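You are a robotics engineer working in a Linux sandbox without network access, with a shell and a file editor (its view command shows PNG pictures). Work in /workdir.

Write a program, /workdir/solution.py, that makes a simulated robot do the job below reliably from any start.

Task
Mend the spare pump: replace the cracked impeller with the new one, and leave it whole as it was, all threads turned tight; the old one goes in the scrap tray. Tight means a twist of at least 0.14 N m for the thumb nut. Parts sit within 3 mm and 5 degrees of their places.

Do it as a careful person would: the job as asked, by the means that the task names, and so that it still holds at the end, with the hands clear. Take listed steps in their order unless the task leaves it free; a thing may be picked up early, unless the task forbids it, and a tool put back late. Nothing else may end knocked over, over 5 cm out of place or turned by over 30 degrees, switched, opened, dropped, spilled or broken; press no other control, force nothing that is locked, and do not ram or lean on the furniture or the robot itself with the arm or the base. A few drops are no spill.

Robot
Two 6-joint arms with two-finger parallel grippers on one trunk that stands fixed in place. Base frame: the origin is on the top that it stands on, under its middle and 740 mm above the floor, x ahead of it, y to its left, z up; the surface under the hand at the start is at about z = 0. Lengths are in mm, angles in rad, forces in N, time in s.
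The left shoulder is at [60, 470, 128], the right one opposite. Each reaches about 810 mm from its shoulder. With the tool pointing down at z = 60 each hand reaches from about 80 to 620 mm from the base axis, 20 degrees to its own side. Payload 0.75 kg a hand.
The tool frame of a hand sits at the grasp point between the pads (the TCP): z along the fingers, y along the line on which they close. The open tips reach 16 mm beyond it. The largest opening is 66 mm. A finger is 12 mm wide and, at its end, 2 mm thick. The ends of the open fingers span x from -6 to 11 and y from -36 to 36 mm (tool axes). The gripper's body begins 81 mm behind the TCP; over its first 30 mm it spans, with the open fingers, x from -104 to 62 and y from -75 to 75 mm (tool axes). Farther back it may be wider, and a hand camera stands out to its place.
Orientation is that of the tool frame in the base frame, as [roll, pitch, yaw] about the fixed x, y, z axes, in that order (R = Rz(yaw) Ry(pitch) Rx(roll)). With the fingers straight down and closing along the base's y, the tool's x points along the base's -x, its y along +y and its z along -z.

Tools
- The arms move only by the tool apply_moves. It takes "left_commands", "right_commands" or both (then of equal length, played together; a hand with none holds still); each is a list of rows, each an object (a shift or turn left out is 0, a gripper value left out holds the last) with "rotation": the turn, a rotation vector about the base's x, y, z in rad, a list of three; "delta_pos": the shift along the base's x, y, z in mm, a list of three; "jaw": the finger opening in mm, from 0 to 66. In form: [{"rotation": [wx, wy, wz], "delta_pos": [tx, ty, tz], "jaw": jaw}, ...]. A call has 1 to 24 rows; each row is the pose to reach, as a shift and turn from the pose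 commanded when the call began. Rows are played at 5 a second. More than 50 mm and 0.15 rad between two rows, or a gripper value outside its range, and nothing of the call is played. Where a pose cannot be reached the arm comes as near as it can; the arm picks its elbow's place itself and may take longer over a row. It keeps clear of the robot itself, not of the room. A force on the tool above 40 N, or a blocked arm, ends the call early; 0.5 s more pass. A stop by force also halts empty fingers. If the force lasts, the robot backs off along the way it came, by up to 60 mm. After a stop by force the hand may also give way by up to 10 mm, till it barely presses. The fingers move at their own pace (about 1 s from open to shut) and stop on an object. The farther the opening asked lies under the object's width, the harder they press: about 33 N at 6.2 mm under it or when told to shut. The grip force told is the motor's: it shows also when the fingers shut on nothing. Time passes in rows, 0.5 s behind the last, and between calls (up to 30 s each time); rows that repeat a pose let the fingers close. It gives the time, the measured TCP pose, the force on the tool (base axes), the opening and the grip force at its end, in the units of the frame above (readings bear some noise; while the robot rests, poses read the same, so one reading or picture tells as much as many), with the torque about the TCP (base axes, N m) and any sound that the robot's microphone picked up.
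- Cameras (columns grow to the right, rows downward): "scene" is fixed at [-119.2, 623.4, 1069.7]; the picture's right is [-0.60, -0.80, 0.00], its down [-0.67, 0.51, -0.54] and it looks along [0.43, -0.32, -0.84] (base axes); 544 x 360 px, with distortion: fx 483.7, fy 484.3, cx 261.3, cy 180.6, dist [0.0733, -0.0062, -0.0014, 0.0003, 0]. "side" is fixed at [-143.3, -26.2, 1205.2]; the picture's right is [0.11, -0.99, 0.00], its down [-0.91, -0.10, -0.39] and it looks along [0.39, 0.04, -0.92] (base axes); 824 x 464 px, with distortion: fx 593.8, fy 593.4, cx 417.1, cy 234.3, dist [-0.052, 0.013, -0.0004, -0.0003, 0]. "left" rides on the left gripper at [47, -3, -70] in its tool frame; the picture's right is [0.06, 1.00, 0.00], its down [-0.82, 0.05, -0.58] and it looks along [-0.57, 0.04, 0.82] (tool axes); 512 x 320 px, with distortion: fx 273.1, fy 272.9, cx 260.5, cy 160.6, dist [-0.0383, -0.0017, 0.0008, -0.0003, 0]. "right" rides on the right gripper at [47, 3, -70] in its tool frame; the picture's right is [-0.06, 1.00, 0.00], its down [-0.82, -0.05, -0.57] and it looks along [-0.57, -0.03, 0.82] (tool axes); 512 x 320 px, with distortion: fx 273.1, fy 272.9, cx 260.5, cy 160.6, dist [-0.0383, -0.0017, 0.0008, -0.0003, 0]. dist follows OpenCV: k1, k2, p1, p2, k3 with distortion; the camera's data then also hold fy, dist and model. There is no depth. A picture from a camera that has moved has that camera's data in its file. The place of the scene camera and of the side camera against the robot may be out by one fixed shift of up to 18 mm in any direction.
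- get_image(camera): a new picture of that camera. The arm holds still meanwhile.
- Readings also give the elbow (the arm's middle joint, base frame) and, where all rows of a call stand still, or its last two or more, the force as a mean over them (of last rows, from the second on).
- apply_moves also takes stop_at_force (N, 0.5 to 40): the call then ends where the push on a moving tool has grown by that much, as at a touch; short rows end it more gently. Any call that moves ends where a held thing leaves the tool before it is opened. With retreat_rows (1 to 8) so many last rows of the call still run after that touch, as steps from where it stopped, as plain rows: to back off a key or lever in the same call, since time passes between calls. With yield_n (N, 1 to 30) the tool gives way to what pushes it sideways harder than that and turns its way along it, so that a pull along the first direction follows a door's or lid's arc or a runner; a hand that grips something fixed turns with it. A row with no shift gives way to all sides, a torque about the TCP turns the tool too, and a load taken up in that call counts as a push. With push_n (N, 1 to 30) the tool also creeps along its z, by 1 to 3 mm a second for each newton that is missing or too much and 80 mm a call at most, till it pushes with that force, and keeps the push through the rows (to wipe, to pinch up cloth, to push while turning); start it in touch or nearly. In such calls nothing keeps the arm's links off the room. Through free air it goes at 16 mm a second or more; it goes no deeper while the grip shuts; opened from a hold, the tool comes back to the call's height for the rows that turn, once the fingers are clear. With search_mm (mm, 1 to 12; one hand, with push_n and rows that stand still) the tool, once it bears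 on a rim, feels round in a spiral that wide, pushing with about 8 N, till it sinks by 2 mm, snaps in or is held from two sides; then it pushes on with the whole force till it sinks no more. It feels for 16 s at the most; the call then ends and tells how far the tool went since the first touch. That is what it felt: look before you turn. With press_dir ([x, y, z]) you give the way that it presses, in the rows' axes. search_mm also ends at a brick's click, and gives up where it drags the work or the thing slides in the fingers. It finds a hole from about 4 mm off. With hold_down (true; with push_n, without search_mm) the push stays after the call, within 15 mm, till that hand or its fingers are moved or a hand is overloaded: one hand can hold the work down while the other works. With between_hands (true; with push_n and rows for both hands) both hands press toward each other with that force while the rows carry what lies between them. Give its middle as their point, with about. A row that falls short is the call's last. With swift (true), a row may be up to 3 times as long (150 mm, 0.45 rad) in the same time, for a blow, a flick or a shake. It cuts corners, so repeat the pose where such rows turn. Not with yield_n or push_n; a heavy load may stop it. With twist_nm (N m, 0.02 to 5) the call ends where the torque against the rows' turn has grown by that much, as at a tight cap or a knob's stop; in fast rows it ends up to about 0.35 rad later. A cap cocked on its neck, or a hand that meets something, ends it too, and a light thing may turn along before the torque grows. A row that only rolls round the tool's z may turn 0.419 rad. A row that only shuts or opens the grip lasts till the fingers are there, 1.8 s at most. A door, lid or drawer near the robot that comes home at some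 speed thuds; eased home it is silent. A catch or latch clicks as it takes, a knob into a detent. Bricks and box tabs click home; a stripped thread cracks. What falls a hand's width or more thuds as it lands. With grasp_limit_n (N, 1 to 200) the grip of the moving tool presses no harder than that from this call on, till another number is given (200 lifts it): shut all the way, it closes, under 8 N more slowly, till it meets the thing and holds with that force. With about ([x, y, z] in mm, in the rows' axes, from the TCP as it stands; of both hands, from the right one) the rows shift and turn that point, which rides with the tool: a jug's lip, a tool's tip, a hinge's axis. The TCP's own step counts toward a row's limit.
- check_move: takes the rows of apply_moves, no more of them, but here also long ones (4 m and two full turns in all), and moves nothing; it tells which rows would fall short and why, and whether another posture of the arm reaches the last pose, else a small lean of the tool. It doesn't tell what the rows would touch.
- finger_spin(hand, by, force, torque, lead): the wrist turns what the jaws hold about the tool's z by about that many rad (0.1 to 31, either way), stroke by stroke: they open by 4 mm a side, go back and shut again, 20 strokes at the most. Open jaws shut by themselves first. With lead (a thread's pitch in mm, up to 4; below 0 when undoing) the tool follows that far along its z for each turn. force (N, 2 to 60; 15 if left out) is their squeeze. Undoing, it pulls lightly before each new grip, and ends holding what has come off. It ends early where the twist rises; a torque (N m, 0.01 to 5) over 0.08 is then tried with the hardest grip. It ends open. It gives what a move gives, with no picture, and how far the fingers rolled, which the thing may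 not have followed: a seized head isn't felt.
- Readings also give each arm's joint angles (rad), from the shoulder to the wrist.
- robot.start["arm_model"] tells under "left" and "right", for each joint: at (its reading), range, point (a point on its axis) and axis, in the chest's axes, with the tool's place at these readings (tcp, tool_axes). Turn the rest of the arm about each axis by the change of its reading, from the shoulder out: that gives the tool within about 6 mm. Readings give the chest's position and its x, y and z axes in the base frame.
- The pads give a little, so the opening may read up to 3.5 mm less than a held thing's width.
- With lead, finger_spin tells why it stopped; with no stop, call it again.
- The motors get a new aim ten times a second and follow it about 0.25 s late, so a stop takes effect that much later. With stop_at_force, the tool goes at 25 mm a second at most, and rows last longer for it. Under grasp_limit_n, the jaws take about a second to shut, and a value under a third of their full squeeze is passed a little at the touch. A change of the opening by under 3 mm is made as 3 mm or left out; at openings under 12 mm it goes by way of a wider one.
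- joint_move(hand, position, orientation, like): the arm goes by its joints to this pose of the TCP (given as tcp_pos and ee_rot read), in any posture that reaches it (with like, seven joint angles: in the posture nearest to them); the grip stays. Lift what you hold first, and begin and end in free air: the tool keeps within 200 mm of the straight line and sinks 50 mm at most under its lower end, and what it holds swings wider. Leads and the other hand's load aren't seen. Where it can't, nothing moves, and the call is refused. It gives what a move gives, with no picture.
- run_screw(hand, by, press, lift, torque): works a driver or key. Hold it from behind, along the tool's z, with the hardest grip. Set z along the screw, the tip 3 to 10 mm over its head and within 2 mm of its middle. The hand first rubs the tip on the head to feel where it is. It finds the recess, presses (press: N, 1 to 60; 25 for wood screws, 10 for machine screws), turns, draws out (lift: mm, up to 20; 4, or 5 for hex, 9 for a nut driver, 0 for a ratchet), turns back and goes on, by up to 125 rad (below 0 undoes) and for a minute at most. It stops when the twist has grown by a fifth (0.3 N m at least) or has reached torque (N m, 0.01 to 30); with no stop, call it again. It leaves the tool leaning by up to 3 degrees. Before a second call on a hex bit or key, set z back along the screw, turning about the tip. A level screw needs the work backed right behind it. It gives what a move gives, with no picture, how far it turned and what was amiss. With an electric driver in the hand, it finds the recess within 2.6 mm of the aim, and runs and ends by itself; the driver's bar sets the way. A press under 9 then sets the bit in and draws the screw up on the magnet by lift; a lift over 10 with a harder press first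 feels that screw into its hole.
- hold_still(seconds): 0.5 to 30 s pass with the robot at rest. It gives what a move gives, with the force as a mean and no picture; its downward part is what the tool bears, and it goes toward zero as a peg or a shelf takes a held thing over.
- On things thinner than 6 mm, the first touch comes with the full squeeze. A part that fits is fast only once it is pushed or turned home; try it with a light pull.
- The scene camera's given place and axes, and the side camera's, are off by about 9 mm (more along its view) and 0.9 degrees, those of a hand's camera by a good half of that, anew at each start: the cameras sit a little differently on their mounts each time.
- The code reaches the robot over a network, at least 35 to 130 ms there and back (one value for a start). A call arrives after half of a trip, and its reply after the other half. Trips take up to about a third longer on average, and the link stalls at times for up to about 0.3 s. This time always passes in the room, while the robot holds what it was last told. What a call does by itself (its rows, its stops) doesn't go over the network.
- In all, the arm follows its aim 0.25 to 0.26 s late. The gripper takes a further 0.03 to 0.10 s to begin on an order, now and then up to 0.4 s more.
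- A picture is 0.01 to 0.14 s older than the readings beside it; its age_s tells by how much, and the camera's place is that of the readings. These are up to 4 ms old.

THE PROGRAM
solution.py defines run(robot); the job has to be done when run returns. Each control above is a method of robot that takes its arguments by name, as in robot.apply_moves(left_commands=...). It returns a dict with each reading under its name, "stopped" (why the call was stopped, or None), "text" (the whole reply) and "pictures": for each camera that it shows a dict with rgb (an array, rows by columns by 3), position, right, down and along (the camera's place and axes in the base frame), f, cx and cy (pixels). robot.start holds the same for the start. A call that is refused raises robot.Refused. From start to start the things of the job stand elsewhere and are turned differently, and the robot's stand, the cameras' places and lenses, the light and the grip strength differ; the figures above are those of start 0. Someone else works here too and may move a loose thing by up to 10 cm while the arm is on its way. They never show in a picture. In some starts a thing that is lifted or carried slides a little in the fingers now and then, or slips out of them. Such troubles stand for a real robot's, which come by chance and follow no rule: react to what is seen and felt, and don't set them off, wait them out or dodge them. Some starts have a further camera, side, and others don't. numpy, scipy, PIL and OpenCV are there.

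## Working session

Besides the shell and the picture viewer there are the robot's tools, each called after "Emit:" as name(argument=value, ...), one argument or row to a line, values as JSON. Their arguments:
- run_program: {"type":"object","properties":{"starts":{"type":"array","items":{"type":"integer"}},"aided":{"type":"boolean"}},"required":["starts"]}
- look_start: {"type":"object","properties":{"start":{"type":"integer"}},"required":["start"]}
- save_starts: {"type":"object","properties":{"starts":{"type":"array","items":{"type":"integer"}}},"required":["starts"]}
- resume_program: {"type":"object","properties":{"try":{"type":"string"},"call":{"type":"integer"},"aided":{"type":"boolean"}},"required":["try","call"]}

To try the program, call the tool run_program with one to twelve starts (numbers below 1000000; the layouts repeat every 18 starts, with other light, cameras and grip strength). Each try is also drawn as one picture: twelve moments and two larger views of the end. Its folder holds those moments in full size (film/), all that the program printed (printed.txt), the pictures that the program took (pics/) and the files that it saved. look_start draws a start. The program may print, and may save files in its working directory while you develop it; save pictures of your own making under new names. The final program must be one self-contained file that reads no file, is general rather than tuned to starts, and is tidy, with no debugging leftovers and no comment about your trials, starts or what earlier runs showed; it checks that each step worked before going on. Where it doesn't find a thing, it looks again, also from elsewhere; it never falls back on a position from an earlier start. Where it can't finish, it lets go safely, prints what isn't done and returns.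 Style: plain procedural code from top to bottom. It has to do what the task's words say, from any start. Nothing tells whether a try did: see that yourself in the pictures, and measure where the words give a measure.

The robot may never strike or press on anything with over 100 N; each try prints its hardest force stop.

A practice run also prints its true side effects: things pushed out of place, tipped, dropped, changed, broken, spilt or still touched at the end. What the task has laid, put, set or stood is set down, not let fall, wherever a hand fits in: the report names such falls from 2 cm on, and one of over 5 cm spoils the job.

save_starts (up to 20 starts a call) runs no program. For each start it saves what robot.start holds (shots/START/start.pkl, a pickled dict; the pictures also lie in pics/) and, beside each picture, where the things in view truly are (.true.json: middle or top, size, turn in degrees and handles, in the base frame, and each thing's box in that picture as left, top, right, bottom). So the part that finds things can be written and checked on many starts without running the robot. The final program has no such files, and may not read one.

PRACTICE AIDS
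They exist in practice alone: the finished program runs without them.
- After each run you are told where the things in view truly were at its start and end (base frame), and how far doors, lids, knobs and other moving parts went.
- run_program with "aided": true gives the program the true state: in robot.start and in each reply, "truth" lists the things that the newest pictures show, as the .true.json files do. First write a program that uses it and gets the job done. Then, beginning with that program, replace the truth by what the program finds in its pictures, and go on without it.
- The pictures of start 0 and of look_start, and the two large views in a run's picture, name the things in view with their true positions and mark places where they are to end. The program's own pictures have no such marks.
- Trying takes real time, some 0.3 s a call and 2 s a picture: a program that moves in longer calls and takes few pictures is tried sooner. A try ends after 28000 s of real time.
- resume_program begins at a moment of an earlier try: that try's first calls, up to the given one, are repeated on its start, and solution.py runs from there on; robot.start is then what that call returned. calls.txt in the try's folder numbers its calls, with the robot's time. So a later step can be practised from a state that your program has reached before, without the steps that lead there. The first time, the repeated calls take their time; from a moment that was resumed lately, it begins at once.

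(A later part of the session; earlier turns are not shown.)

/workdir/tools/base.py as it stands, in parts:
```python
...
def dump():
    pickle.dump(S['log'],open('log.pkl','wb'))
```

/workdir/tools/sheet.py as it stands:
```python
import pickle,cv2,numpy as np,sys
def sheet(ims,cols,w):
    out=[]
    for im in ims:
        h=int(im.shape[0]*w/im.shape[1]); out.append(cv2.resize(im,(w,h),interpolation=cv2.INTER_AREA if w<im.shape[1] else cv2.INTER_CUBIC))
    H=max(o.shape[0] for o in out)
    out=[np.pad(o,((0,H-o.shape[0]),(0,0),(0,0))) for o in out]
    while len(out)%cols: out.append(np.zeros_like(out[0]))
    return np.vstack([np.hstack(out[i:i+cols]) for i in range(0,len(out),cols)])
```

View /workdir/view/a.png

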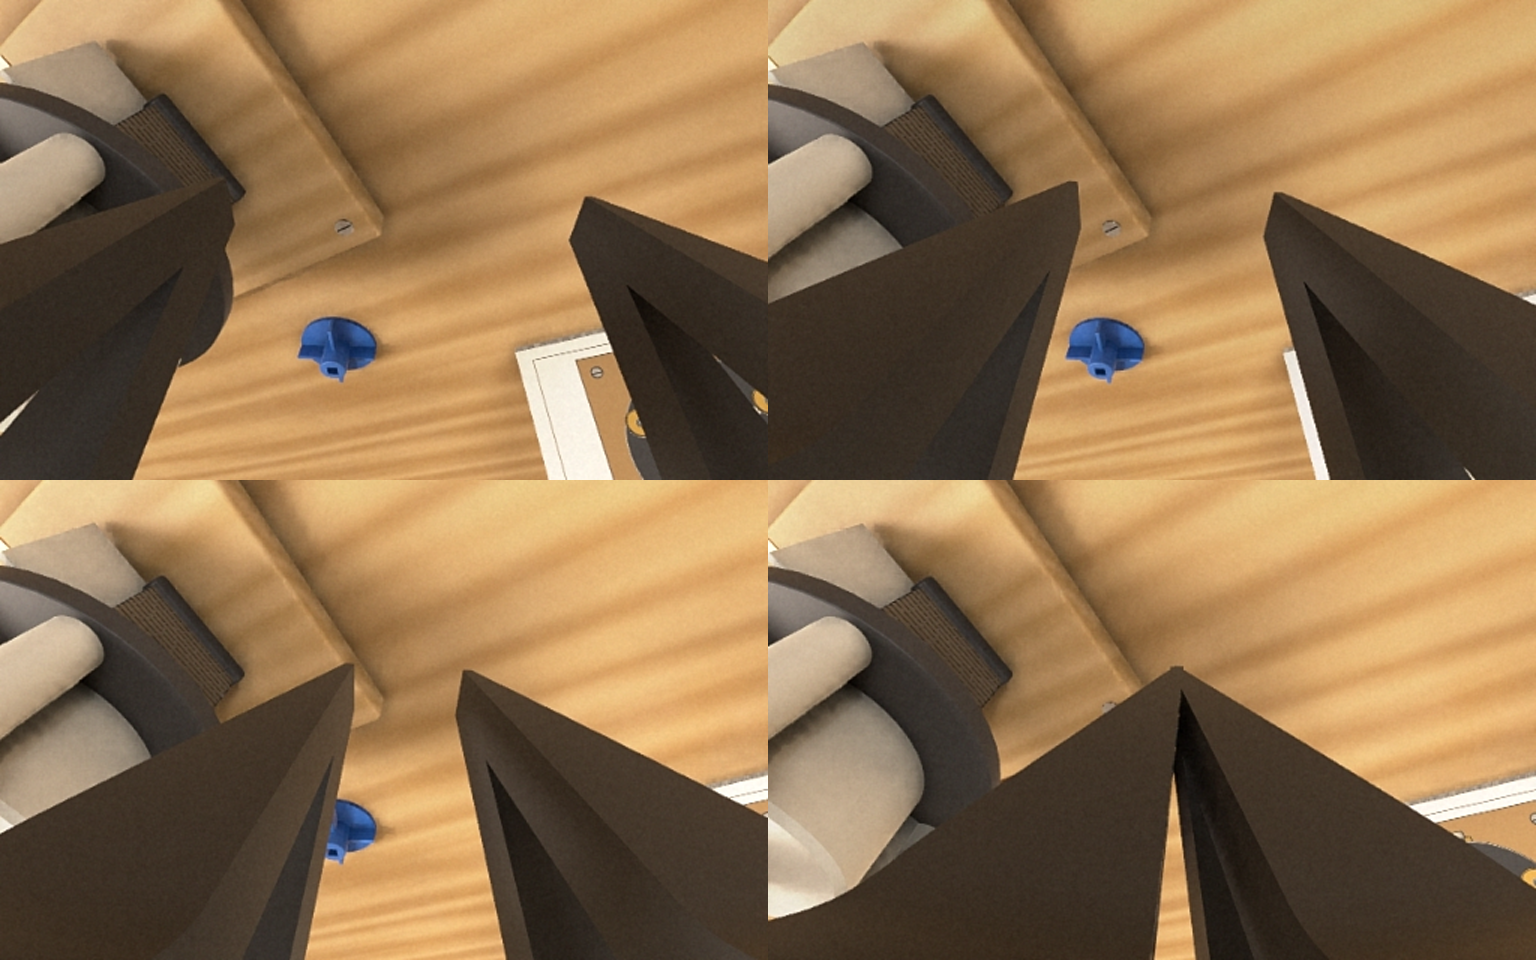

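View /workdir/view/b.png

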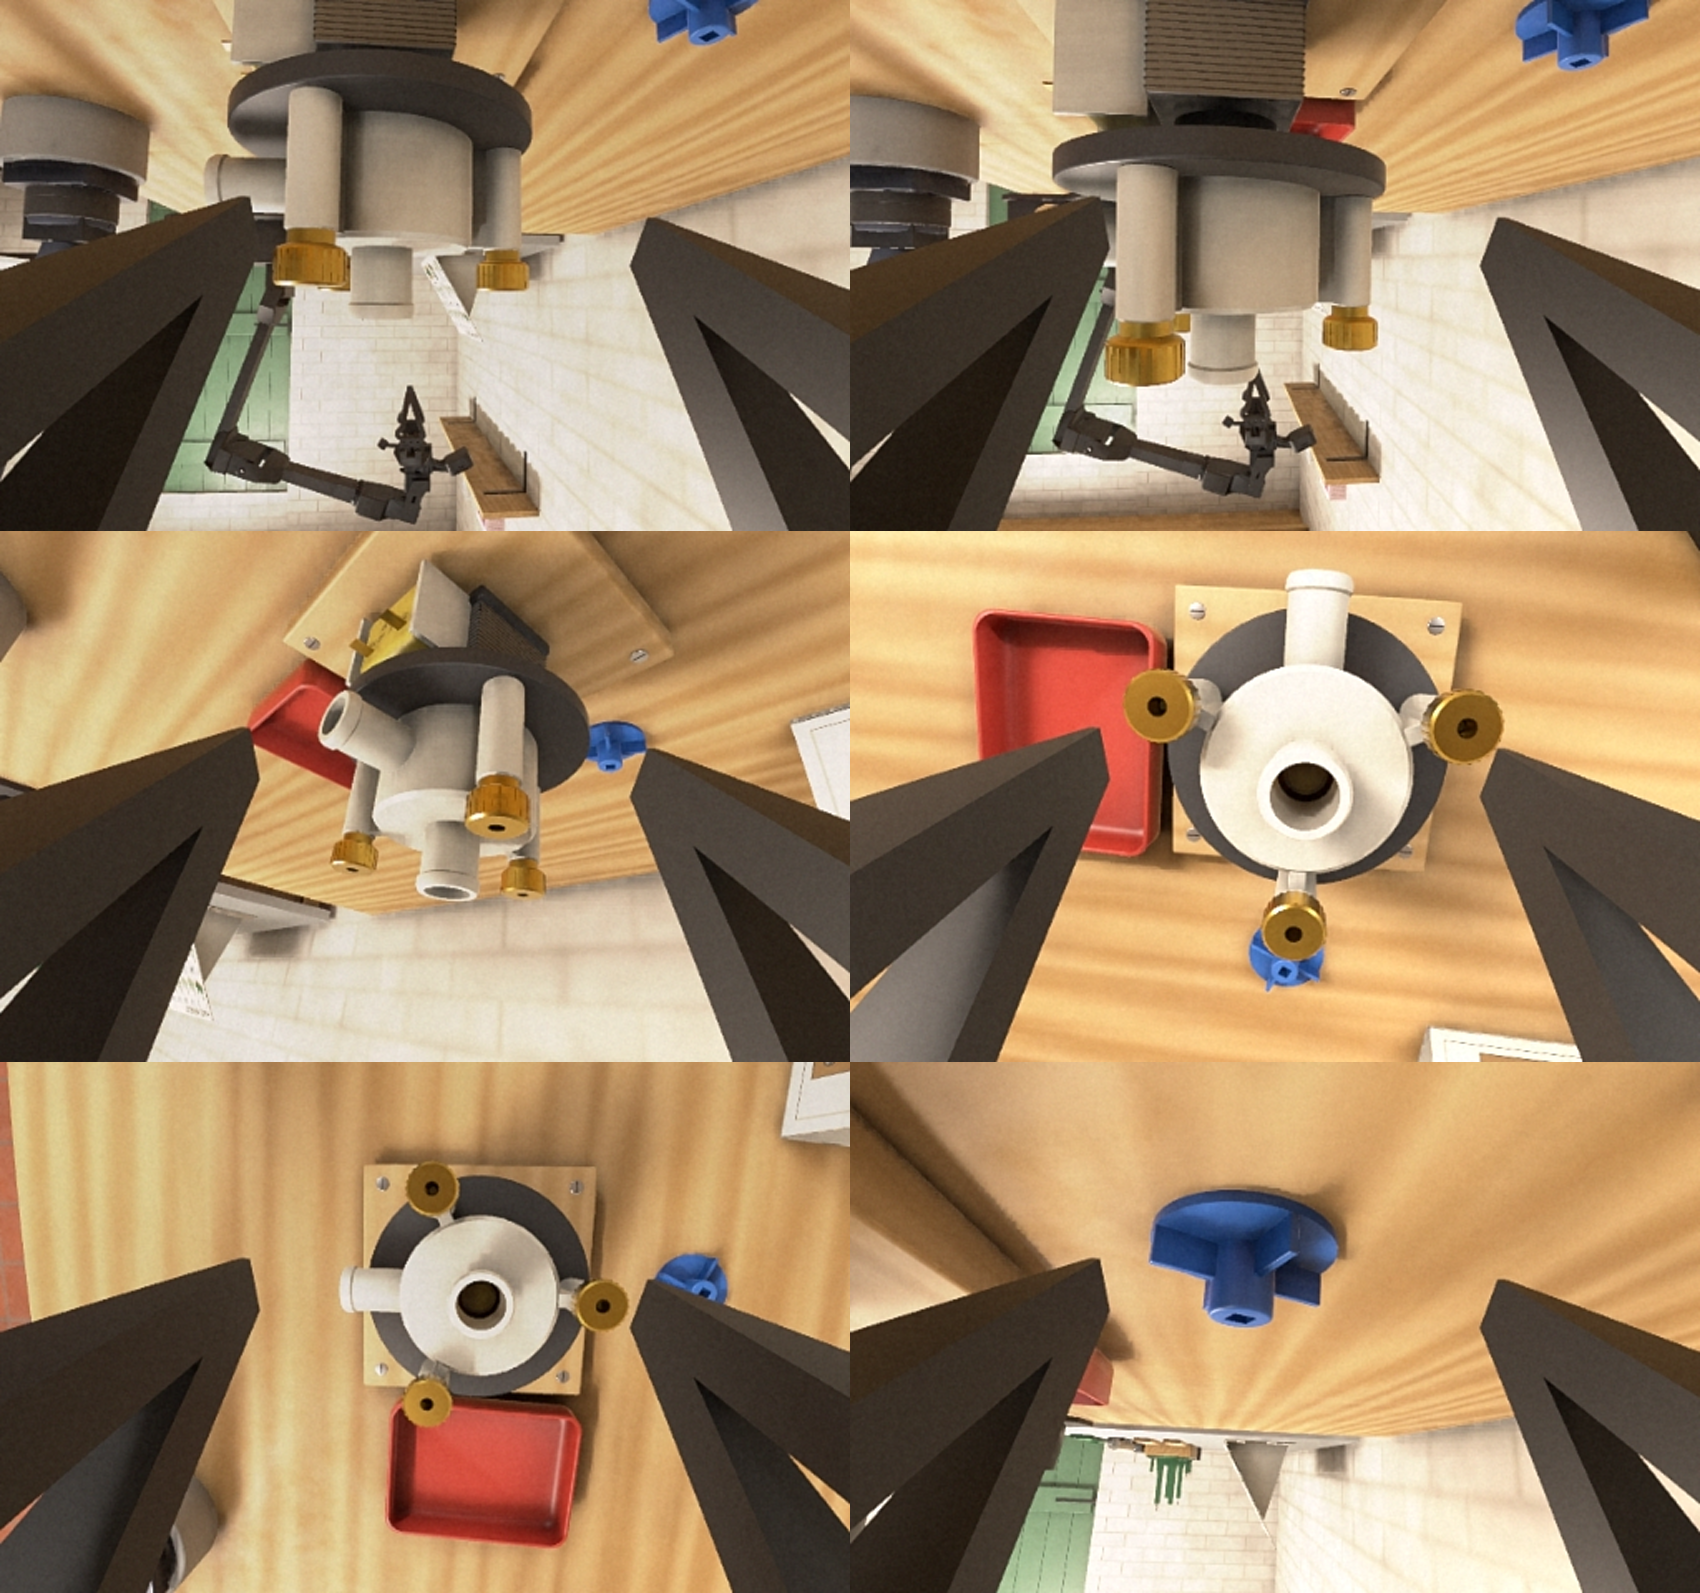

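```bash
cd /workdir; cat > tools/vis.py <<'E'
import numpy as np, cv2
from scipy.spatial.transform import Rotation as Rot
np.set_printoptions(precision=2, suppress=True, linewidth=200)

def frame(R=np.eye(3), p=(0,0,0)):
    T=np.eye(4); T[:3,:3]=R; T[:3,3]=p; return T
def turn(w): return Rot.from_rotvec(w).as_matrix()
def rz(a): return turn([0,0,a])
def ry(a): return turn([0,a,0])
def rx(a): return turn([a,0,0])
inv=np.linalg.inv
def apply(T,P): return np.asarray(P,float)@T[:3,:3].T+T[:3,3]
def camera_pose(pic):
    return frame(Rot.from_matrix(np.array([pic['right'],pic['down'],pic['along']]).T).as_matrix(),pic['position'])
def project(pic,P):
    P=np.asarray(P,float)
    z=np.maximum(P[...,2],1.0); x=P[...,0]/z; y=P[...,1]/z
    k1,k2,p1,p2,_=pic['dist']; r2=np.minimum(x*x+y*y,2.0); k=1+k1*r2+k2*r2*r2
    return np.stack([pic['f']*(x*k+2*p1*x*y+p2*(r2+2*x*x))+pic['cx'], pic['fy']*(y*k+p1*(r2+2*y*y)+2*p2*x*y)+pic['cy']],-1)
def rays(pic,uv):
    K=np.array([[pic['f'],0,pic['cx']],[0,pic['fy'],pic['cy']],[0,0,1.]])
    xy=cv2.undistortPoints(np.asarray(uv,float).reshape(-1,1,2),K,np.asarray(pic['dist'],float)).reshape(-1,2)
    return np.c_[xy,np.ones(len(xy))]
def features(rgb):
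    c=np.log(cv2.GaussianBlur(rgb.astype(np.float32),(0,0),0.6)+25)
    return np.dstack([c.mean(2),0.9*(c[...,0]-c[...,2]),0.9*(c[...,1]-0.5*(c[...,0]+c[...,2]))]).astype(np.float32)
def sample(F,uv):
    s=uv.shape[:-1]; m=uv.reshape(s[0],-1,2).astype(np.float32)
    return cv2.remap(F,m[...,0],m[...,1],cv2.INTER_LINEAR,borderMode=cv2.BORDER_REPLICATE).reshape(s+F.shape[2:])

# solids: ('cyl',T,r,h) along local z from 0..h ; ('box',T,half)
def hidden(P,eye,solids,margin=0.6):
    out=np.zeros(len(P),bool)
    for s in solids:
        Ti=inv(s[1]); o=apply(Ti,eye); d=apply(Ti,P)-o
        L=np.linalg.norm(d,axis=1); d=d/L[:,None]; d[np.abs(d)<1e-9]=1e-9
        if s[0]=='cyl':
            r=s[2]-0.15
            a=d[:,0]**2+d[:,1]**2; b=o[0]*d[:,0]+o[1]*d[:,1]; disc=b*b-a*(o[0]**2+o[1]**2-r*r)
            q=np.sqrt(np.maximum(disc,0)); za,zb=(0.1-o[2])/d[:,2],(s[3]-0.1-o[2])/d[:,2]
            t0=np.maximum((-b-q)/a,np.minimum(za,zb)); t1=np.minimum((-b+q)/a,np.maximum(za,zb))
        else:
            h=np.array(s[2])-0.1; ta,tb=(-h-o)/d,(h-o)/d
            t0=np.minimum(ta,tb).max(1); t1=np.maximum(ta,tb).min(1)
        out|=(t1>t0)&(t0<L-margin)&(t1>0)
    return out
def outline(edges,eye):
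    P=[];D=[];I=[]
    for i,e in enumerate(edges):
        if e[0] in('ring','far','near'):
            _,T,r,z,n=e; a=(np.arange(n)+0.5)*2*np.pi/n
            p=np.c_[r*np.cos(a),r*np.sin(a),np.full(n,z)]; d=np.c_[-np.sin(a),np.cos(a),0*a]
            if e[0]!='ring':
                o=apply(inv(T),eye); facing=(o[0]*np.cos(a)+o[1]*np.sin(a)>r)==(e[0]=='near')
                p,d=p[facing],d[facing]
        elif e[0]=='side':
            _,T,r,z0,z1,n=e; o=apply(inv(T),eye); q=np.hypot(o[0],o[1])
            if q<r*1.3: continue
            a=np.repeat(np.arctan2(o[1],o[0])+np.array([1,-1])*np.arccos(r/q),n)
            p=np.c_[r*np.cos(a),r*np.sin(a),np.tile(z0+(z1-z0)*(np.arange(n)+0.5)/n,2)]; d=np.repeat([[0,0,1.],[0,0,-1.]],n,0)
        else:
            _,T,a,b,n=e; a=np.array(a,float); b=np.array(b,float)
            p=a+(b-a)*((np.arange(n)+0.5)/n)[:,None]; d=np.tile((b-a)/np.linalg.norm(b-a),(n,1))
        P.append(apply(T,p)); D.append(d@T[:3,:3].T); I.append(np.full(len(p),i))
    return np.vstack(P),np.vstack(D),np.concatenate(I)
def normals(pic,T,P,D):
    uv=project(pic,apply(T,P)); t=project(pic,apply(T,P+0.1*D))-uv
    t/=np.linalg.norm(t,axis=1)[:,None]+1e-9
    return uv,np.c_[t[:,1],-t[:,0]],t
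def find_edges(F,uv,n,t,reach,floor=0.035):
    s=np.arange(-reach-1.5,reach+1.51,0.5)
    prof=np.mean([sample(F,uv[:,None]+n[:,None]*s[None,:,None]+k*t[:,None]) for k in(-1,0,1)],0)
    g=np.linalg.norm(prof[:,4:]-prof[:,:-4],axis=2)/2; s=s[2:-2]
    a,b,c=g[:,:-2],g[:,1:-1],g[:,2:]
    peak=(b>=a)&(b>c)&(b>floor)&(b>0.3*g.max(1)[:,None])
    off=s[1:-1]+0.25*(a-c)/np.minimum(a-2*b+c,-1e-9)
    return np.where(peak,off,np.inf),np.where(peak,b,0)
E
cat > tools/geo1.py <<'E'
import sys,pickle; sys.path.insert(0,'tools')
from vis import *
from sheet import sheet
from scipy.optimize import least_squares
G=dict(disc_r=60,disc_z0=75,body_r=32,body_z=125,boss_r=7.5,nut_r=10.2,nut_z0=130,nut_hole=3,in_r=11.5,in_hole=8.5,in_z=151,nut_z=140,R=48,ang=114.4,plate=75,plate_z=12,screw=62,screw_r=4.5,out_z=105,out_r=10,neck_r=10.5,boss_z=124,col_r=7)
I=np.eye(4)
def model(G):
    E=[('ring',I,G['disc_r'],83,90),('near',I,G['disc_r'],G['disc_z0'],90),('ring',I,G['body_r'],G['body_z'],60),('near',I,G['body_r'],83,60),('side',I,G['body_r'],86,120,8),('ring',I,G['in_r'],G['in_z'],24),('ring',I,G['in_hole'],G['in_z'],24),('side',I,G['neck_r'],128,143,4)]
    S=[('cyl',frame(p=[0,0,G['disc_z0']]),G['disc_r'],83-G['disc_z0']),('cyl',frame(p=[0,0,83]),G['body_r'],G['body_z']-83),('cyl',frame(p=[0,0,120]),G['neck_r'],G['in_z']-120),('box',frame(p=[-10,0,40]),[40,30,32])]
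    O=frame(ry(-np.pi/2),[0,0,G['out_z']]); S.append(('cyl',O,G['out_r'],62)); E.append(('side',O,G['out_r'],34,54,6))
    for a in(0,G['ang'],-G['ang']):
        T=frame(rz(np.radians(a)))@frame(p=[G['R'],0,0])
        E+=[('ring',T,G['nut_r'],G['nut_z'],24),('ring',T,G['nut_hole'],G['nut_z'],12),('near',T,G['nut_r'],G['nut_z0'],24),('side',T,G['nut_r'],131,139,3),('side',T,G['boss_r'],86,120,8),('near',T,G['boss_r'],83,16),('near',T,G['boss_r'],G['boss_z'],16),('side',T,G['col_r'],125,128,1)]
        S+=[('cyl',T@frame(p=[0,0,83]),G['boss_r'],G['boss_z']-83),('cyl',T@frame(p=[0,0,G['nut_z0']]),G['nut_r'],G['nut_z']-G['nut_z0']),('box',T@frame(p=[-11,0,103]),[7,3,20])]
    for k in range(4):
        T=frame(rz(k*np.pi/2)); h=G['plate']
        E+=[('line',T,[h,-h,G['plate_z']],[h,h,G['plate_z']],20),('ring',T@frame(p=[G['screw'],G['screw'],0]),G['screw_r'],G['plate_z'],10)]
    return E,S
def views():
    V=[]
    for f in('runs/003_start0/log.pkl','runs/004_start0/log.pkl'):
        V+=[l[1]['pictures']['left'] for l in pickle.load(open(f,'rb')) if l[0]=='pump']
    return V
def fmask():
    m=np.zeros((320,512),np.uint8)
    cv2.fillPoly(m,[np.array([[0,168],[155,113],[162,150],[95,320],[0,320]]),np.array([[512,166],[387,125],[374,160],[445,320],[512,320]])],1)
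    m[:3]=1;m[-3:]=1;m[:,:3]=1;m[:,-3:]=1
    return m
def visible(pic,T,E,S,mask):
    eye=inv(T)[:3,3]; P,D,K=outline(E,eye); uv,n,t=normals(pic,T,P,D)
    ok=~hidden(P,eye,S)&(sample(mask,uv[:,None])[:,0]==0)
    return P,D,K,uv,n,t,ok
def draw(pic,T,E,S,mask,z=2):
    im=cv2.resize(pic['rgb'][:,:,::-1],None,fx=z,fy=z,interpolation=cv2.INTER_CUBIC)
    P,D,K,uv,n,t,ok=visible(pic,T,E,S,mask)
    for u in uv[ok]: cv2.circle(im,tuple(np.round(((u+0.5)*z-0.5)*16).astype(int)),16,(0,255,0),-1,cv2.LINE_AA,4)
    return im
def move(T,x): return frame(turn(x[:3]),x[3:])
def coarse(pic,T,E,S,mask,reach=40):
    F=features(pic['rgb']); F=cv2.GaussianBlur(F,(0,0),1.2)
    P,D,K,uv,n,t,ok=visible(pic,T,E,S,mask); uv,n=uv[ok],n[ok]
    sh=np.stack(np.meshgrid(*[np.arange(-reach,reach+1,2.)]*2),-1).reshape(-1,2)
    q=uv[:,None]+sh[None]
    g=np.linalg.norm(sample(F,q+n[:,None]*1.5)-sample(F,q-n[:,None]*1.5),axis=2)
    sc=np.minimum(g,0.3).mean(0); b=sh[sc.argmax()]
    c=uv.mean(0); r0,r1=rays(pic,[c,c+b]); w=np.cross(r0/np.linalg.norm(r0),r1/np.linalg.norm(r1))
    return frame(turn(w))@T
def fit(pic,T,E,S,mask,sched=(10,8,6,5,4,3,3)):
    F=features(pic['rgb'])
    for reach in sched:
        P,D,K,uv,n,t,ok=visible(pic,T,E,S,mask); P,uv,n,t=P[ok],uv[ok],n[ok],t[ok]
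        off,g=find_edges(F,uv,n,t,reach)
        for it in range(4):
            u=project(pic,apply(T,P)); d=((u-uv)*n).sum(1)
            r=off-d[:,None]; r=r[np.arange(len(r)),np.abs(r).argmin(1)]; r[~np.isfinite(r)]=99
            w=1/(1+(r/(reach/3))**2)*(np.abs(r)<reach)
            J=np.stack([((project(pic,apply(T@move(T,e),P))-u)*n).sum(1)/e.sum() for e in np.diag([1e-4]*3+[1e-2]*3)],1)
            x=np.linalg.solve(J.T@(J*w[:,None])+np.diag([100]*3+[0.01]*3),J.T@(w*r)); T=T@move(T,x)
    return T,np.mean(np.abs(r)<1)
if __name__=='__main__':
    V=views(); mask=fmask(); E,S=model(G); Ts=[]
    for pic in V:
        T0=inv(camera_pose(pic))@frame(p=[250,200,0])
        T,q=fit(pic,coarse(pic,T0,E,S,mask),E,S,mask); Ts.append(T)
        W=camera_pose(pic)@T; print(q.round(2),np.degrees(Rot.from_matrix(W[:3,:3]).as_rotvec()),apply(W,[0,0,130]))
    for rnd,reach in enumerate((6,5,4,3,3,2,2)):
        E,S=model(G); obs=[]
        for pic,T in zip(V,Ts):
            P,D,K,uv,n,t,ok=visible(pic,T,E,S,mask); off,g=find_edges(features(pic['rgb']),uv,n,t,reach)
            o=off[np.arange(len(off)),np.abs(off).argmin(1)]; ok&=np.isfinite(o)
            obs.append((ok,uv[ok]+n[ok]*o[ok,None],n[ok],inv(T)[:3,3]))
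        keys=[k for k in G if k not in('R',)]
        def pts(G): 
            E,S=model(G); return [outline(E,o[3])[0] for o in obs]
        P0=pts(G); dP=[]
        for k in keys:
            P1=pts({**G,k:G[k]+1e-5}); dP.append([(a-b)/1e-5 for a,b in zip(P1,P0)])
        dP=[np.stack([d[i][obs[i][0]] for d in dP],-1) for i in range(len(V))]
        def res(x):
            g=x[:len(keys)]; out=[g*0.05]
            for i,(pic,T,o) in enumerate(zip(V,Ts,obs)):
                y=x[len(keys)+6*i:][:6]
                out.append(((project(pic,apply(T@move(T,y*[.01,.01,.01,1,1,1]),P0[i][o[0]]+dP[i]@g))-o[1])*o[2]).sum(1))
            return np.concatenate(out)
        s=least_squares(res,np.zeros(len(keys)+6*len(V)),loss='cauchy',f_scale=reach/4,max_nfev=12)
        for k,d in zip(keys,s.x): G[k]+=d
        Ts=[T@move(T,s.x[len(keys)+6*i:][:6]*[.01,.01,.01,1,1,1]) for i,T in enumerate(Ts)]
        print(np.median(np.abs(s.fun)).round(3))
    print({k:round(float(v),2) for k,v in G.items()})
    E,S=model(G)
    for pic,T in zip(V,Ts):
        T,q=fit(pic,T,E,S,mask,(3,3)); W=camera_pose(pic)@T; print(q.round(2),np.degrees(Rot.from_matrix(W[:3,:3]).as_rotvec()),apply(W,[0,0,130]))
    cv2.imwrite('view/a.png',sheet([draw(V[i],Ts[i],E,S,mask,3)[:800,300:1300] for i in(1,5,8,10)],2,850))
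E
time python3 tools/geo1.py
```

```text
0.49 [ 3.03 -5.03  1.08] [263.2  211.48 152.85]
0.47 [ 3.01 -4.95 -0.01] [257.31 208.37 151.79]
0.24 [ 3.3  -2.38  0.28] [260.97 200.36 128.71]
0.36 [ 4.08 -6.54 -1.44] [258.53 204.68 135.68]
0.29 [ 5.04 -2.64  0.11] [256.44 209.97 135.89]
0.39 [ 5.96  1.7  -6.97] [228.51 216.09 117.7 ]
0.47 [ 2.56  1.58 -6.63] [229.62 210.51 120.46]
0.57 [ 5.37  0.07 -0.48] [245.76 220.75 122.09]
0.52 [ 2.51 -2.58  0.17] [255.93 212.64 141.78]
0.43 [ 1.21 -6.71 -0.01] [254.77 199.11 159.27]
0.42 [ 4.54 -3.48 -0.25] [259.63 212.34 144.55]
0.3 [ 2.06 -6.65  2.42] [270.11 205.94 137.4 ]
0.28 [-3.78 -0.67  0.5 ] [261.72 195.26 134.17]
0.3 [ 0.34 -4.23  1.62] [261.89 202.91 134.56]
0.31 [-0.23 -3.23  1.97] [264.21 200.43 137.22]
0.3 [ 0.84 -8.65  0.7 ] [280.55 199.61 124.44]
0.908
0.66
0.525
0.444
0.432
0.358
0.332
{'disc_r': 57.56, 'disc_z0': 74.74, 'body_r': 35.16, 'body_z': 121.92, 'boss_r': 7.82, 'nut_r': 10.3, 'nut_z0': 129.87, 'nut_hole': 2.54, 'in_r': 9.23, 'in_hole': 9.23, 'in_z': 150.79, 'nut_z': 139.37, 'R': 48.0, 'ang': 115.01, 'plate': 74.64, 'plate_z': 17.27, 'screw': 61.87, 'screw_r': 4.22, 'out_z': 102.85, 'out_r': 10.48, 'neck_r': 12.09, 'boss_z': 124.64, 'col_r': 6.7}
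0.9 [ 3.2  -4.3   1.19] [264.01 211.7  152.27]
0.9 [ 3.37 -4.16  0.1 ] [258.65 208.28 150.29]
0.24 [ 7.66 -3.    1.23] [261.27 200.5  129.02]
0.91 [ 4.   -4.59  0.22] [259.07 200.75 150.05]
0.32 [ 5.26 -2.11 -0.04] [256.84 209.77 135.61]
0.79 [ 4.46  2.24 -4.03] [231.74 218.42 119.04]
0.78 [ 3.68  2.25 -5.01] [228.67 213.96 120.5 ]
0.8 [ 5.66  0.7  -1.75] [245.23 224.08 124.18]
0.79 [ 2.94 -2.95 -0.12] [253.58 215.17 143.36]
0.82 [ 0.87 -5.25 -0.15] [255.61 199.03 159.3 ]
0.9 [ 5.03 -3.39 -0.2 ] [260.31 212.24 144.53]
0.32 [ 0.53 -7.24  1.32] [268.4  206.7  140.23]
0.29 [-3.6   0.15  0.8 ] [261.51 194.32 132.83]
0.41 [ 0.24 -3.19  1.98] [263.77 204.2  139.1 ]
0.88 [ 3.32 -4.51  1.21] [266.67 203.24 153.07]
0.34 [  1.29 -10.18   1.7 ] [280.73 199.18 124.91]
real	0m25.978s
user	0m41.708s
sys	0m0.280s
```

View /workdir/view/a.png

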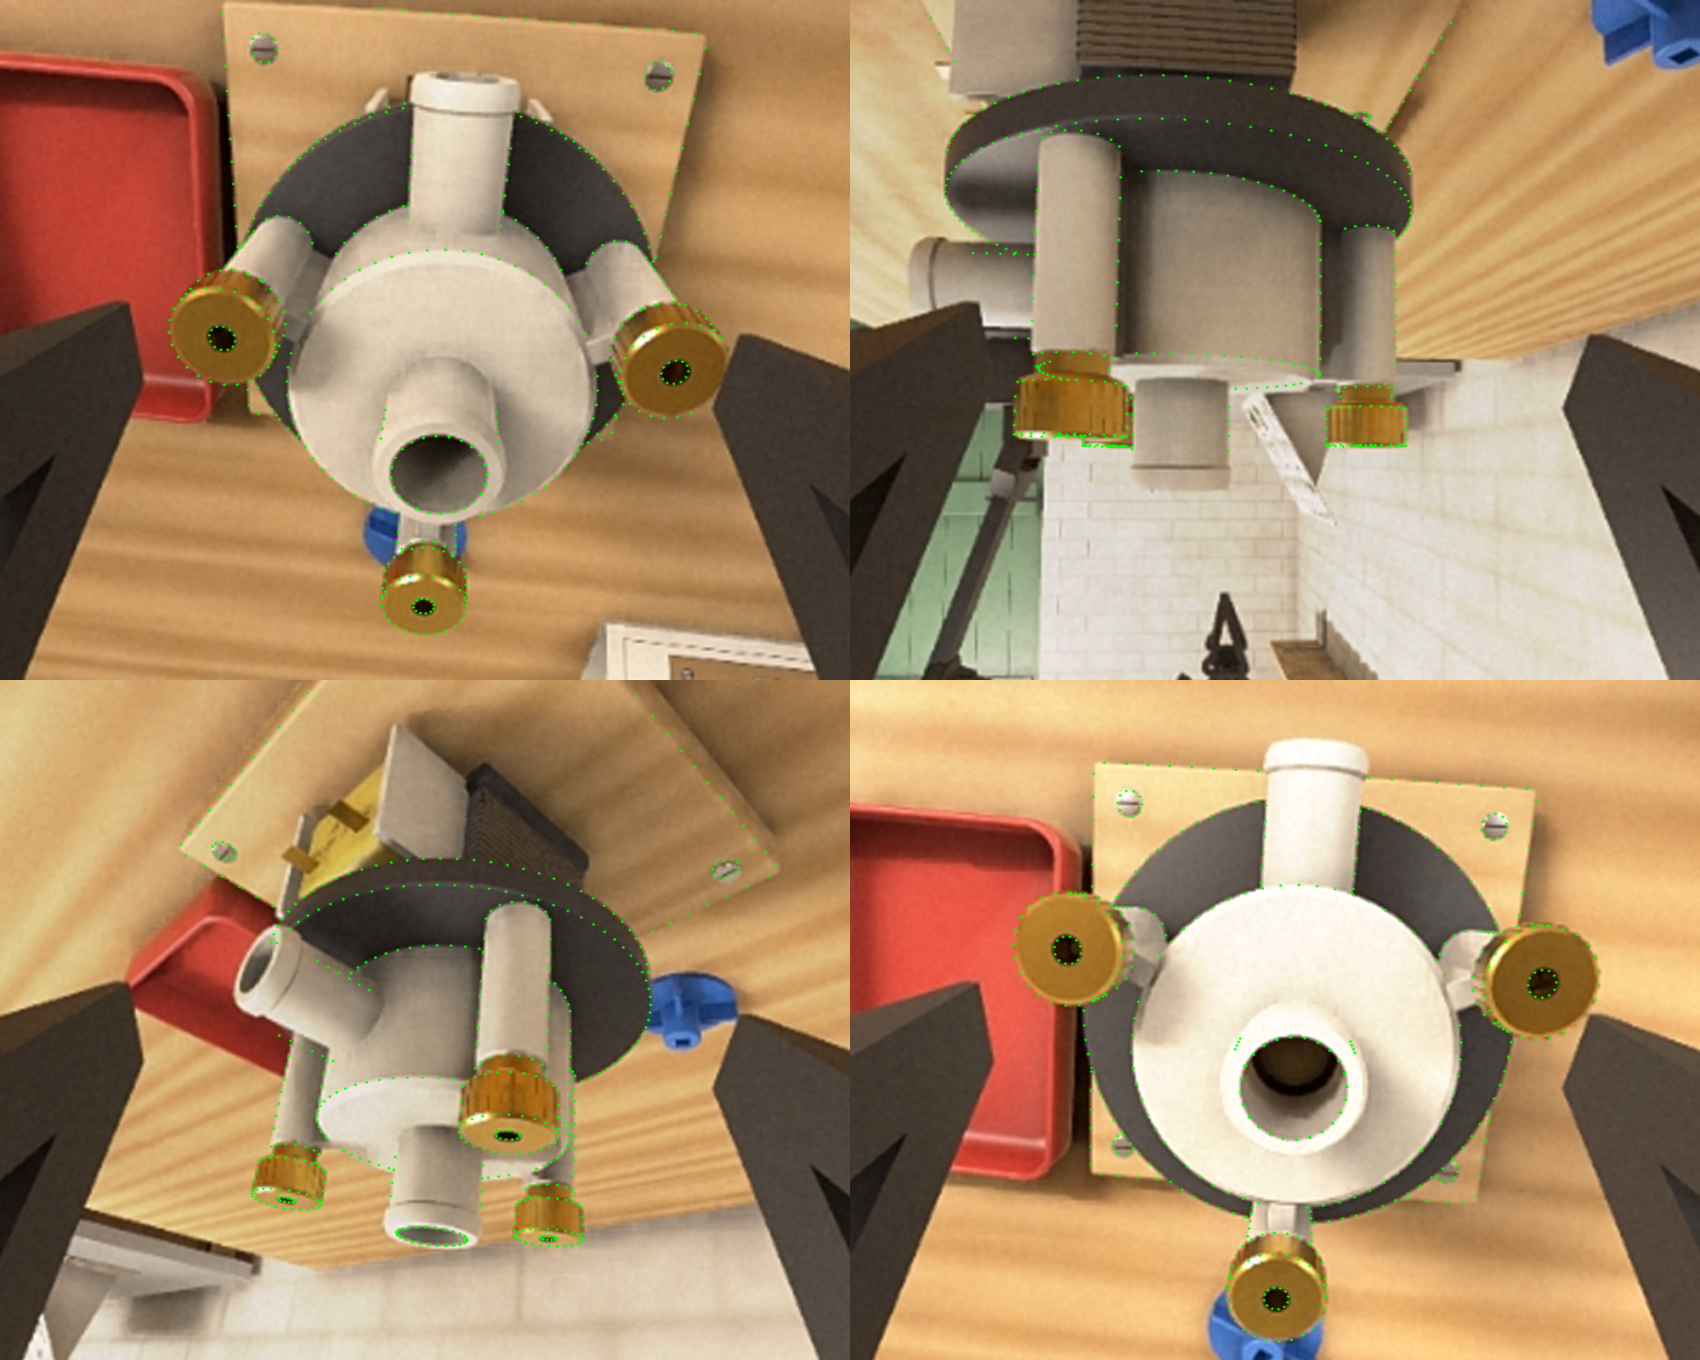

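```bash
cd /workdir; export OMP_NUM_THREADS=1; python3 - <<'E'
import re
s=open('tools/geo1.py').read()
s=s.replace("G=dict(disc_r=60,disc_z0=75,body_r=32,body_z=125,boss_r=7.5,nut_r=10.2,nut_z0=130,nut_hole=3,in_r=11.5,in_hole=8.5,in_z=151,nut_z=140,R=48,ang=114.4,plate=75,plate_z=12,screw=62,screw_r=4.5,out_z=105,out_r=10,neck_r=10.5,boss_z=124,col_r=7)",
"G=dict(disc_r=57.6,disc_z0=75,body_r=35,body_z=122,boss_r=7.8,nut_r=10.3,nut_z0=130,nut_hole=2.5,in_r=12.7,in_hole=9.2,in_z=151,nut_z=139.5,R=48,ang=115,plate=75,plate_z=17,screw=62,screw_r=4.2,out_z=103,out_r=10.5,neck_r=12,boss_z=124.5,col_r=6.7)")
s=s.replace("""        T,q=fit(pic,coarse(pic,T0,E,S,mask),E,S,mask); Ts.append(T)
""","""        c=[]
        for dz in(0,12,24):
          for tl in(0,1):
            T1=T0@frame(p=[0,0,130+dz])@frame(turn(np.radians([4*tl,-4*tl,0])))@frame(p=[0,0,-130])
            c.append(fit(pic,coarse(pic,T1,E,S,mask),E,S,mask))
        T,q=max(c,key=lambda a:a[1]); Ts.append(T)
""")
s=s.replace("    cv2.imwrite('view/a.png'","    pickle.dump(Ts,open('tools/Ts.pkl','wb'))\n    cv2.imwrite('view/a.png'")
open('tools/geo1.py','w').write(s)
E
time python3 tools/geo1.py | tail -18
```

```text
0.255
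{'disc_r': 57.56, 'disc_z0': 74.78, 'body_r': 35.12, 'body_z': 122.05, 'boss_r': 7.85, 'nut_r': 10.33, 'nut_z0': 130.17, 'nut_hole': 2.56, 'in_r': 12.13, 'in_hole': 9.23, 'in_z': 151.0, 'nut_z': 139.36, 'R': 48.0, 'ang': 115.01, 'plate': 74.72, 'plate_z': 17.16, 'screw': 62.15, 'screw_r': 4.23, 'out_z': 100.01, 'out_r': 10.68, 'neck_r': 12.09, 'boss_z': 125.18, 'col_r': 6.68}
0.86 [ 3.21 -4.37  1.2 ] [264.01 211.71 152.12]
0.88 [ 3.38 -4.23  0.09] [258.64 208.28 150.19]
0.91 [ 4.54 -3.24 -0.04] [263.5  212.3  145.47]
0.91 [ 4.08 -4.61  0.14] [259.08 200.75 149.93]
0.85 [ 4.7  -4.22  0.17] [261.48 201.29 147.53]
0.75 [ 4.29  2.25 -3.99] [231.72 218.32 118.97]
0.76 [ 3.66  2.26 -5.  ] [228.7  213.99 120.49]
0.8 [ 5.59  0.68 -1.77] [245.24 224.07 124.08]
0.79 [ 2.86 -3.05 -0.17] [253.53 215.23 143.33]
0.82 [ 0.89 -5.39 -0.13] [255.57 199.02 159.22]
0.88 [ 5.04 -3.43 -0.21] [260.28 212.24 144.47]
0.9 [ 4.52 -4.04  0.04] [264.1  208.28 148.  ]
0.85 [ 3.82 -4.29  0.25] [265.6  202.23 151.32]
0.83 [ 4.87 -3.98  0.25] [267.05 205.09 147.51]
0.86 [ 3.33 -4.46  1.22] [266.71 203.23 153.05]
0.87 [ 3.57 -5.06  1.27] [269.56 200.57 152.62]
real	0m20.492s
user	0m20.141s
sys	0m0.856s
```

```bash
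cd /workdir; export OMP_NUM_THREADS=1; cat > tools/kin1.py <<'E'
import sys,pickle; sys.path.insert(0,'tools')
from vis import *
from scipy.optimize import least_squares
M=pickle.load(open('shots/0/start.pkl','rb'))['arm_model']['left']
J=[0,1,3,4,5,6]
def chain(q):
    T=frame(p=[0,0,128]); ax=[];pt=[]
    for j in J:
        a=np.array(M['axis'][j]); a/=np.linalg.norm(a); p=np.array(M['point'][j])
        ax.append(T[:3,:3]@a); pt.append(apply(T,p))
        R=turn(a*(q[j]-M['at'][j])); T=T@frame(R,p-R@p)
    return np.array(ax),np.array(pt),T@frame(np.array(M['tool_axes']).T,M['tcp'])
def grav(q):
    ax,pt,T=chain(q)
    com=[(pt[1]+pt[2])/2,(pt[2]+pt[3])/2,(pt[3]+pt[4])/2,(pt[4]+pt[5])/2,apply(T,[-10,0,-100])]; m=[.8,.8,.32,.41,.7]
    return np.array([sum(ax[i]@np.cross(com[k]-pt[i],[0,0,-9.81*m[k]]) for k in range(max(i-1,0),5))/1000 for i in range(6)])
if __name__=='__main__':
  L=[]
  for f in('runs/003_start0/log.pkl','runs/004_start0/log.pkl'):
    L+=[l for l in pickle.load(open(f,'rb')) if l[0]=='pump']
  Ts=pickle.load(open('tools/Ts.pkl','rb'))
  D=[]
  for l,T in zip(L,Ts):
    q=l[2]['left_joint angles']; C=camera_pose(l[1]['pictures']['left']); tool=frame(Rot.from_euler('xyz',l[2]['left_ee_rot']).as_matrix(),l[2]['left_tcp_pos'])
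    ax,pt,Tk=chain(q); print(np.array(q)[J],Tk[:3,3]-tool[:3,3],(inv(tool)@C)[:3,3],grav(q))
    D.append((ax,pt,C,frame(p=[250,200,0])@inv(T),grav(q)))
  for mode in('const','lin','sign'):
    def res(x,prior=True):
        out=[]
        for ax,pt,C,Ct,g in D:
            dq=np.radians(x[:6])
            if mode=='lin': dq=dq+np.radians(x[12:18])*g
            if mode=='sign': dq=dq+np.radians(x[12:18])*np.tanh(g/0.03)
            T=np.eye(4)
            for a,p,d in zip(ax,pt,dq): R=turn(a*d); T=T@frame(R,p-R@p)
            P=T@C@frame(turn(np.radians(x[6:9])),x[9:12])
            out+=[np.degrees(Rot.from_matrix(Ct[:3,:3]@P[:3,:3].T).as_rotvec())*3,apply(Ct,[0,0,100])-apply(P,[0,0,100])]
        if prior: out.append(x*np.r_[[.2]*6,[2]*3,[.2]*3,[.1]*6])
        return np.concatenate(out)
    s=least_squares(res,np.zeros(18)); print(mode,s.x); r=res(s.x,False).reshape(-1,6)/[3,3,3,1,1,1]; print(r.std(0))
    if mode!='lin': print(r)
E
python3 tools/kin1.py
```

```text
[ 1.1  -0.18  1.67 -0.01  1.66  1.09] [ 0.01 -0.03 -0.2 ] [ 47.85  -2.9  -69.09] [ 0.    4.97  4.84  0.07  0.02 -0.  ]
[ 1.05 -0.15  1.82 -0.01  1.47  1.05] [-0.26  0.04 -0.36] [ 47.98  -2.93 -68.59] [ 0.    5.23  4.85  0.07  0.03 -0.  ]
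[ 0.9  -0.16  1.85  0.01  1.46 -0.67] [-0.33  0.27 -0.07] [ 47.24  -3.58 -69.37] [ 0.    5.14  4.84 -0.05  0.04  0.  ]
[ 1.01 -0.    1.68 -0.01  1.49  2.58] [ 0.2  -0.12 -0.32] [ 47.5   -2.01 -69.37] [ 0.    6.24  4.73  0.05 -0.08 -0.  ]
[ 0.95 -0.01  1.68 -0.01  1.5   3.06] [-0.07 -0.27  0.21] [ 47.14  -2.37 -69.39] [ 0.    6.21  4.72  0.01 -0.1   0.  ]
[ 0.08 -0.41  2.52  0.9   1.15 -1.94] [ 0.09 -0.48  0.53] [ 47.7   -3.88 -68.77] [ 0.    2.49  4.2  -0.59 -0.25 -0.  ]
[ 0.07 -0.29  2.61  1.08  1.1  -2.18] [-0.18 -0.04  0.63] [ 47.97  -3.79 -69.35] [ 0.    2.84  3.58 -0.55 -0.43 -0.  ]
[ 0.32 -0.49  2.3   0.52  1.23 -1.4 ] [-0.17 -0.08 -0.  ] [ 47.63  -3.28 -70.28] [ 0.    2.52  4.84 -0.46  0.06  0.  ]
[ 1.04 -0.82  2.48 -0.07  0.98  0.17] [ 0.03  0.01 -0.32] [ 47.7   -3.38 -69.42] [0.   0.71 5.3  0.06 0.48 0.  ]
[ 1.39 -0.27  1.99 -0.31  1.39  1.44] [ 0.11 -0.07  0.09] [ 48.28  -3.27 -69.69] [ 0.    4.24  4.84  0.33  0.03 -0.  ]
[0.83 0.02 1.67 0.21 1.66 0.83] [ 0.08 -0.19  0.46] [ 47.78  -3.59 -69.48] [ 0.    6.35  4.67 -0.13 -0.13 -0.  ]
[0.93 0.1  1.58 0.05 1.77 0.14] [-0.04  0.17 -0.19] [ 47.66  -3.42 -69.29] [ 0.    6.9   4.61 -0.03 -0.2   0.  ]
[ 1.06 -0.05  1.74 -0.18  1.52 -1.31] [-0.38 -0.1  -0.17] [ 46.26  -3.57 -69.17] [ 0.    5.92  4.75  0.1  -0.05  0.  ]
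[ 0.96 -0.07  1.74  0.    1.52 -2.14] [ 0.45  0.4  -0.19] [ 46.72  -2.72 -69.39] [ 0.    5.71  4.74 -0.06 -0.07  0.  ]
[ 1.11 -0.16  1.69 -0.25  1.53 -2.  ] [-0.33 -0.13  0.09] [ 46.55  -3.27 -70.43] [0.   5.18 4.88 0.16 0.04 0.  ]
[ 1.09  0.18  1.32 -0.25  2.09 -0.56] [-0.07  0.33  0.03] [ 46.77  -3.58 -69.22] [ 0.    7.4   4.49  0.17 -0.32  0.  ]
const [-2.33 -1.06  1.14  5.73 -0.94 -3.   -0.02  0.3   0.24 -2.74 -6.53 16.53  0.    0.    0.    0.    0.    0.  ]
[0.12 0.27 0.09 0.7  0.57 1.18]
[[-0.   -0.22 -0.07 -0.88  0.04 -0.17]
 [-0.   -0.15 -0.01 -0.45 -0.16 -0.07]
 [-0.14 -0.12 -0.02 -0.25  0.46 -0.31]
 [-0.11 -0.06 -0.09  0.02  0.36 -1.15]
 [-0.26 -0.1  -0.1   0.06  0.58 -1.06]
 [ 0.09  0.41 -0.2   1.25  1.43  1.98]
 [-0.19  0.54 -0.35  0.82  1.55  1.66]
 [-0.1   0.33 -0.08  1.26  0.77  1.32]
 [-0.18  0.05 -0.25  0.29 -0.34  2.35]
 [-0.1  -0.11  0.02 -0.77 -0.25  0.34]
 [ 0.06  0.01 -0.04 -0.56  0.49 -1.02]
 [ 0.15 -0.19 -0.06 -0.84  0.69 -1.43]
 [-0.19 -0.33 -0.1  -0.49  0.5  -0.42]
 [-0.24 -0.06 -0.14 -0.39  0.98 -0.69]
 [-0.23 -0.23 -0.05 -0.13  0.41 -0.33]
 [ 0.03 -0.59 -0.12 -1.1   1.51 -1.3 ]]
lin [-2.27 -1.39  0.57  5.69 -1.22 -2.95  0.03  0.28  0.23 -2.67 -6.06 15.58  0.    0.06  0.17 -0.4  -0.77 -0.35]
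[0.17 0.31 0.13 0.74 0.47 0.69]
sign [-2.33 -0.21  0.23  5.74 -0.99 -2.99 -0.    0.3   0.25 -2.71 -6.45 16.35 -0.   -0.84  0.94 -0.03 -0.08 -0.73]
[0.12 0.27 0.1  0.7  0.5  1.16]
[[ 0.03 -0.2  -0.1  -1.02  0.19 -0.15]
 [ 0.04 -0.11 -0.02 -0.62  0.01 -0.06]
 [-0.07 -0.09 -0.02 -0.4   0.73 -0.31]
 [-0.15 -0.09 -0.1   0.14  0.18 -1.14]
 [-0.28 -0.14 -0.1   0.21  0.45 -1.05]
 [ 0.12  0.35 -0.22  1.42  1.36  1.95]
 [-0.16  0.49 -0.38  0.97  1.46  1.61]
 [-0.08  0.41 -0.13  0.88  0.74  1.3 ]
 [-0.13  0.11 -0.24  0.12 -0.27  2.23]
 [-0.04 -0.1   0.02 -0.77 -0.01  0.35]
 [ 0.04 -0.09 -0.05 -0.24  0.37 -1.09]
 [ 0.1  -0.28 -0.04 -0.6   0.53 -1.49]
 [-0.27 -0.33 -0.05 -0.5   0.24 -0.41]
 [-0.26 -0.11 -0.09 -0.19  0.9  -0.7 ]
 [-0.18 -0.15  0.02 -0.42  0.71 -0.34]
 [-0.06 -0.61 -0.1  -1.1   1.3  -1.37]]
```

```bash
cd /workdir; python3 - <<'E'
import sys; sys.path.insert(0,'tools')
from sheet import *
from vis import *
ims=[]
for i in range(18):
    s=pickle.load(open(f'shots/{i}/start.pkl','rb')); p=s['pictures']['left']
    tool=frame(Rot.from_euler('xyz',s['left_ee_rot']).as_matrix(),s['left_tcp_pos']); X=inv(tool)@camera_pose(p)
    print(i,X[:3,3],X[:3,2],p['f'],p['cx'],p['cy'],p['dist'][:2],p['rgb'].shape,s['pictures']['scene']['rgb'].shape,s['pictures']['scene']['f'])
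    im=p['rgb'][:,:,::-1].copy(); cv2.putText(im,str(i),(5,25),0,0.9,(0,255,0),2)
    for u in project(p,apply(inv(X),[[6,33,16],[6,-33,16],[-6,33,16],[-6,-33,16]])): cv2.circle(im,tuple(u.astype(int)),2,(0,255,0),-1)
    ims.append(im)
cv2.imwrite('view/a.png',sheet(ims[:16],4,400))
E
```

```text
0 [ 48.03  -3.11 -69.13] [-0.57  0.04  0.82] 273.1 260.5 160.6 [-0.04 -0.  ] (320, 512, 3) (360, 544, 3) 483.7
1 [ 47.76  -2.29 -69.39] [-0.58  0.03  0.82] 273.1 260.5 160.6 [-0.04 -0.  ] (320, 512, 3) (360, 544, 3) 469.2
2 [ 47.76  -2.02 -68.75] [-0.57  0.03  0.82] 273.1 260.5 160.6 [-0.04 -0.  ] (320, 512, 3) (360, 544, 3) 429.1
3 [ 46.39  -3.29 -69.16] [-0.57  0.03  0.82] 273.1 260.5 160.6 [-0.04 -0.  ] (320, 512, 3) (360, 544, 3) 445.3
4 [ 48.33  -2.18 -68.92] [-0.57  0.03  0.82] 273.1 260.5 160.6 [-0.04 -0.  ] (320, 512, 3) (360, 544, 3) 483.7
5 [ 48.    -3.61 -69.35] [-0.57  0.03  0.82] 273.1 260.5 160.6 [-0.04 -0.  ] (320, 512, 3) (360, 544, 3) 483.7
6 [ 47.23  -3.82 -68.98] [-0.57  0.03  0.82] 273.1 260.5 160.6 [-0.04 -0.  ] (320, 512, 3) (360, 544, 3) 464.1
7 [ 45.89  -2.67 -68.95] [-0.57  0.03  0.82] 273.1 260.5 160.6 [-0.04 -0.  ] (320, 512, 3) (360, 544, 3) 469.5
8 [ 46.83  -2.18 -68.86] [-0.57  0.03  0.82] 273.1 260.5 160.6 [-0.04 -0.  ] (320, 512, 3) (360, 544, 3) 483.7
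9 [ 46.45  -2.73 -69.33] [-0.57  0.03  0.82] 273.1 260.5 160.6 [-0.04 -0.  ] (320, 512, 3) (360, 544, 3) 483.7
10 [ 46.16  -2.36 -69.01] [-0.57  0.03  0.82] 273.1 260.5 160.6 [-0.04 -0.  ] (320, 512, 3) (360, 544, 3) 483.7
11 [ 47.27  -1.82 -69.24] [-0.57  0.03  0.82] 273.1 260.5 160.6 [-0.04 -0.  ] (320, 512, 3) (360, 544, 3) 375.4
12 [ 47.92  -3.82 -68.8 ] [-0.57  0.03  0.82] 273.1 260.5 160.6 [-0.04 -0.  ] (320, 512, 3) (360, 544, 3) 466.9
13 [ 51.04  -2.79 -67.05] [-0.57  0.04  0.82] 273.1 260.5 160.6 [-0.04 -0.  ] (320, 512, 3) (360, 544, 3) 483.7
14 [ 48.08  -2.97 -69.16] [-0.57  0.04  0.82] 273.1 260.5 160.6 [-0.04 -0.  ] (320, 512, 3) (360, 544, 3) 428.7
15 [ 46.57  -3.19 -68.96] [-0.57  0.04  0.82] 273.1 260.5 160.6 [-0.04 -0.  ] (320, 512, 3) (360, 544, 3) 483.7
16 [ 46.36  -3.45 -69.13] [-0.58  0.03  0.82] 273.1 260.5 160.6 [-0.04 -0.  ] (320, 512, 3) (360, 544, 3) 483.7
17 [ 46.81  -2.98 -69.11] [-0.57  0.03  0.82] 273.1 260.5 160.6 [-0.04 -0.  ] (320, 512, 3) (360, 544, 3) 405.8
```

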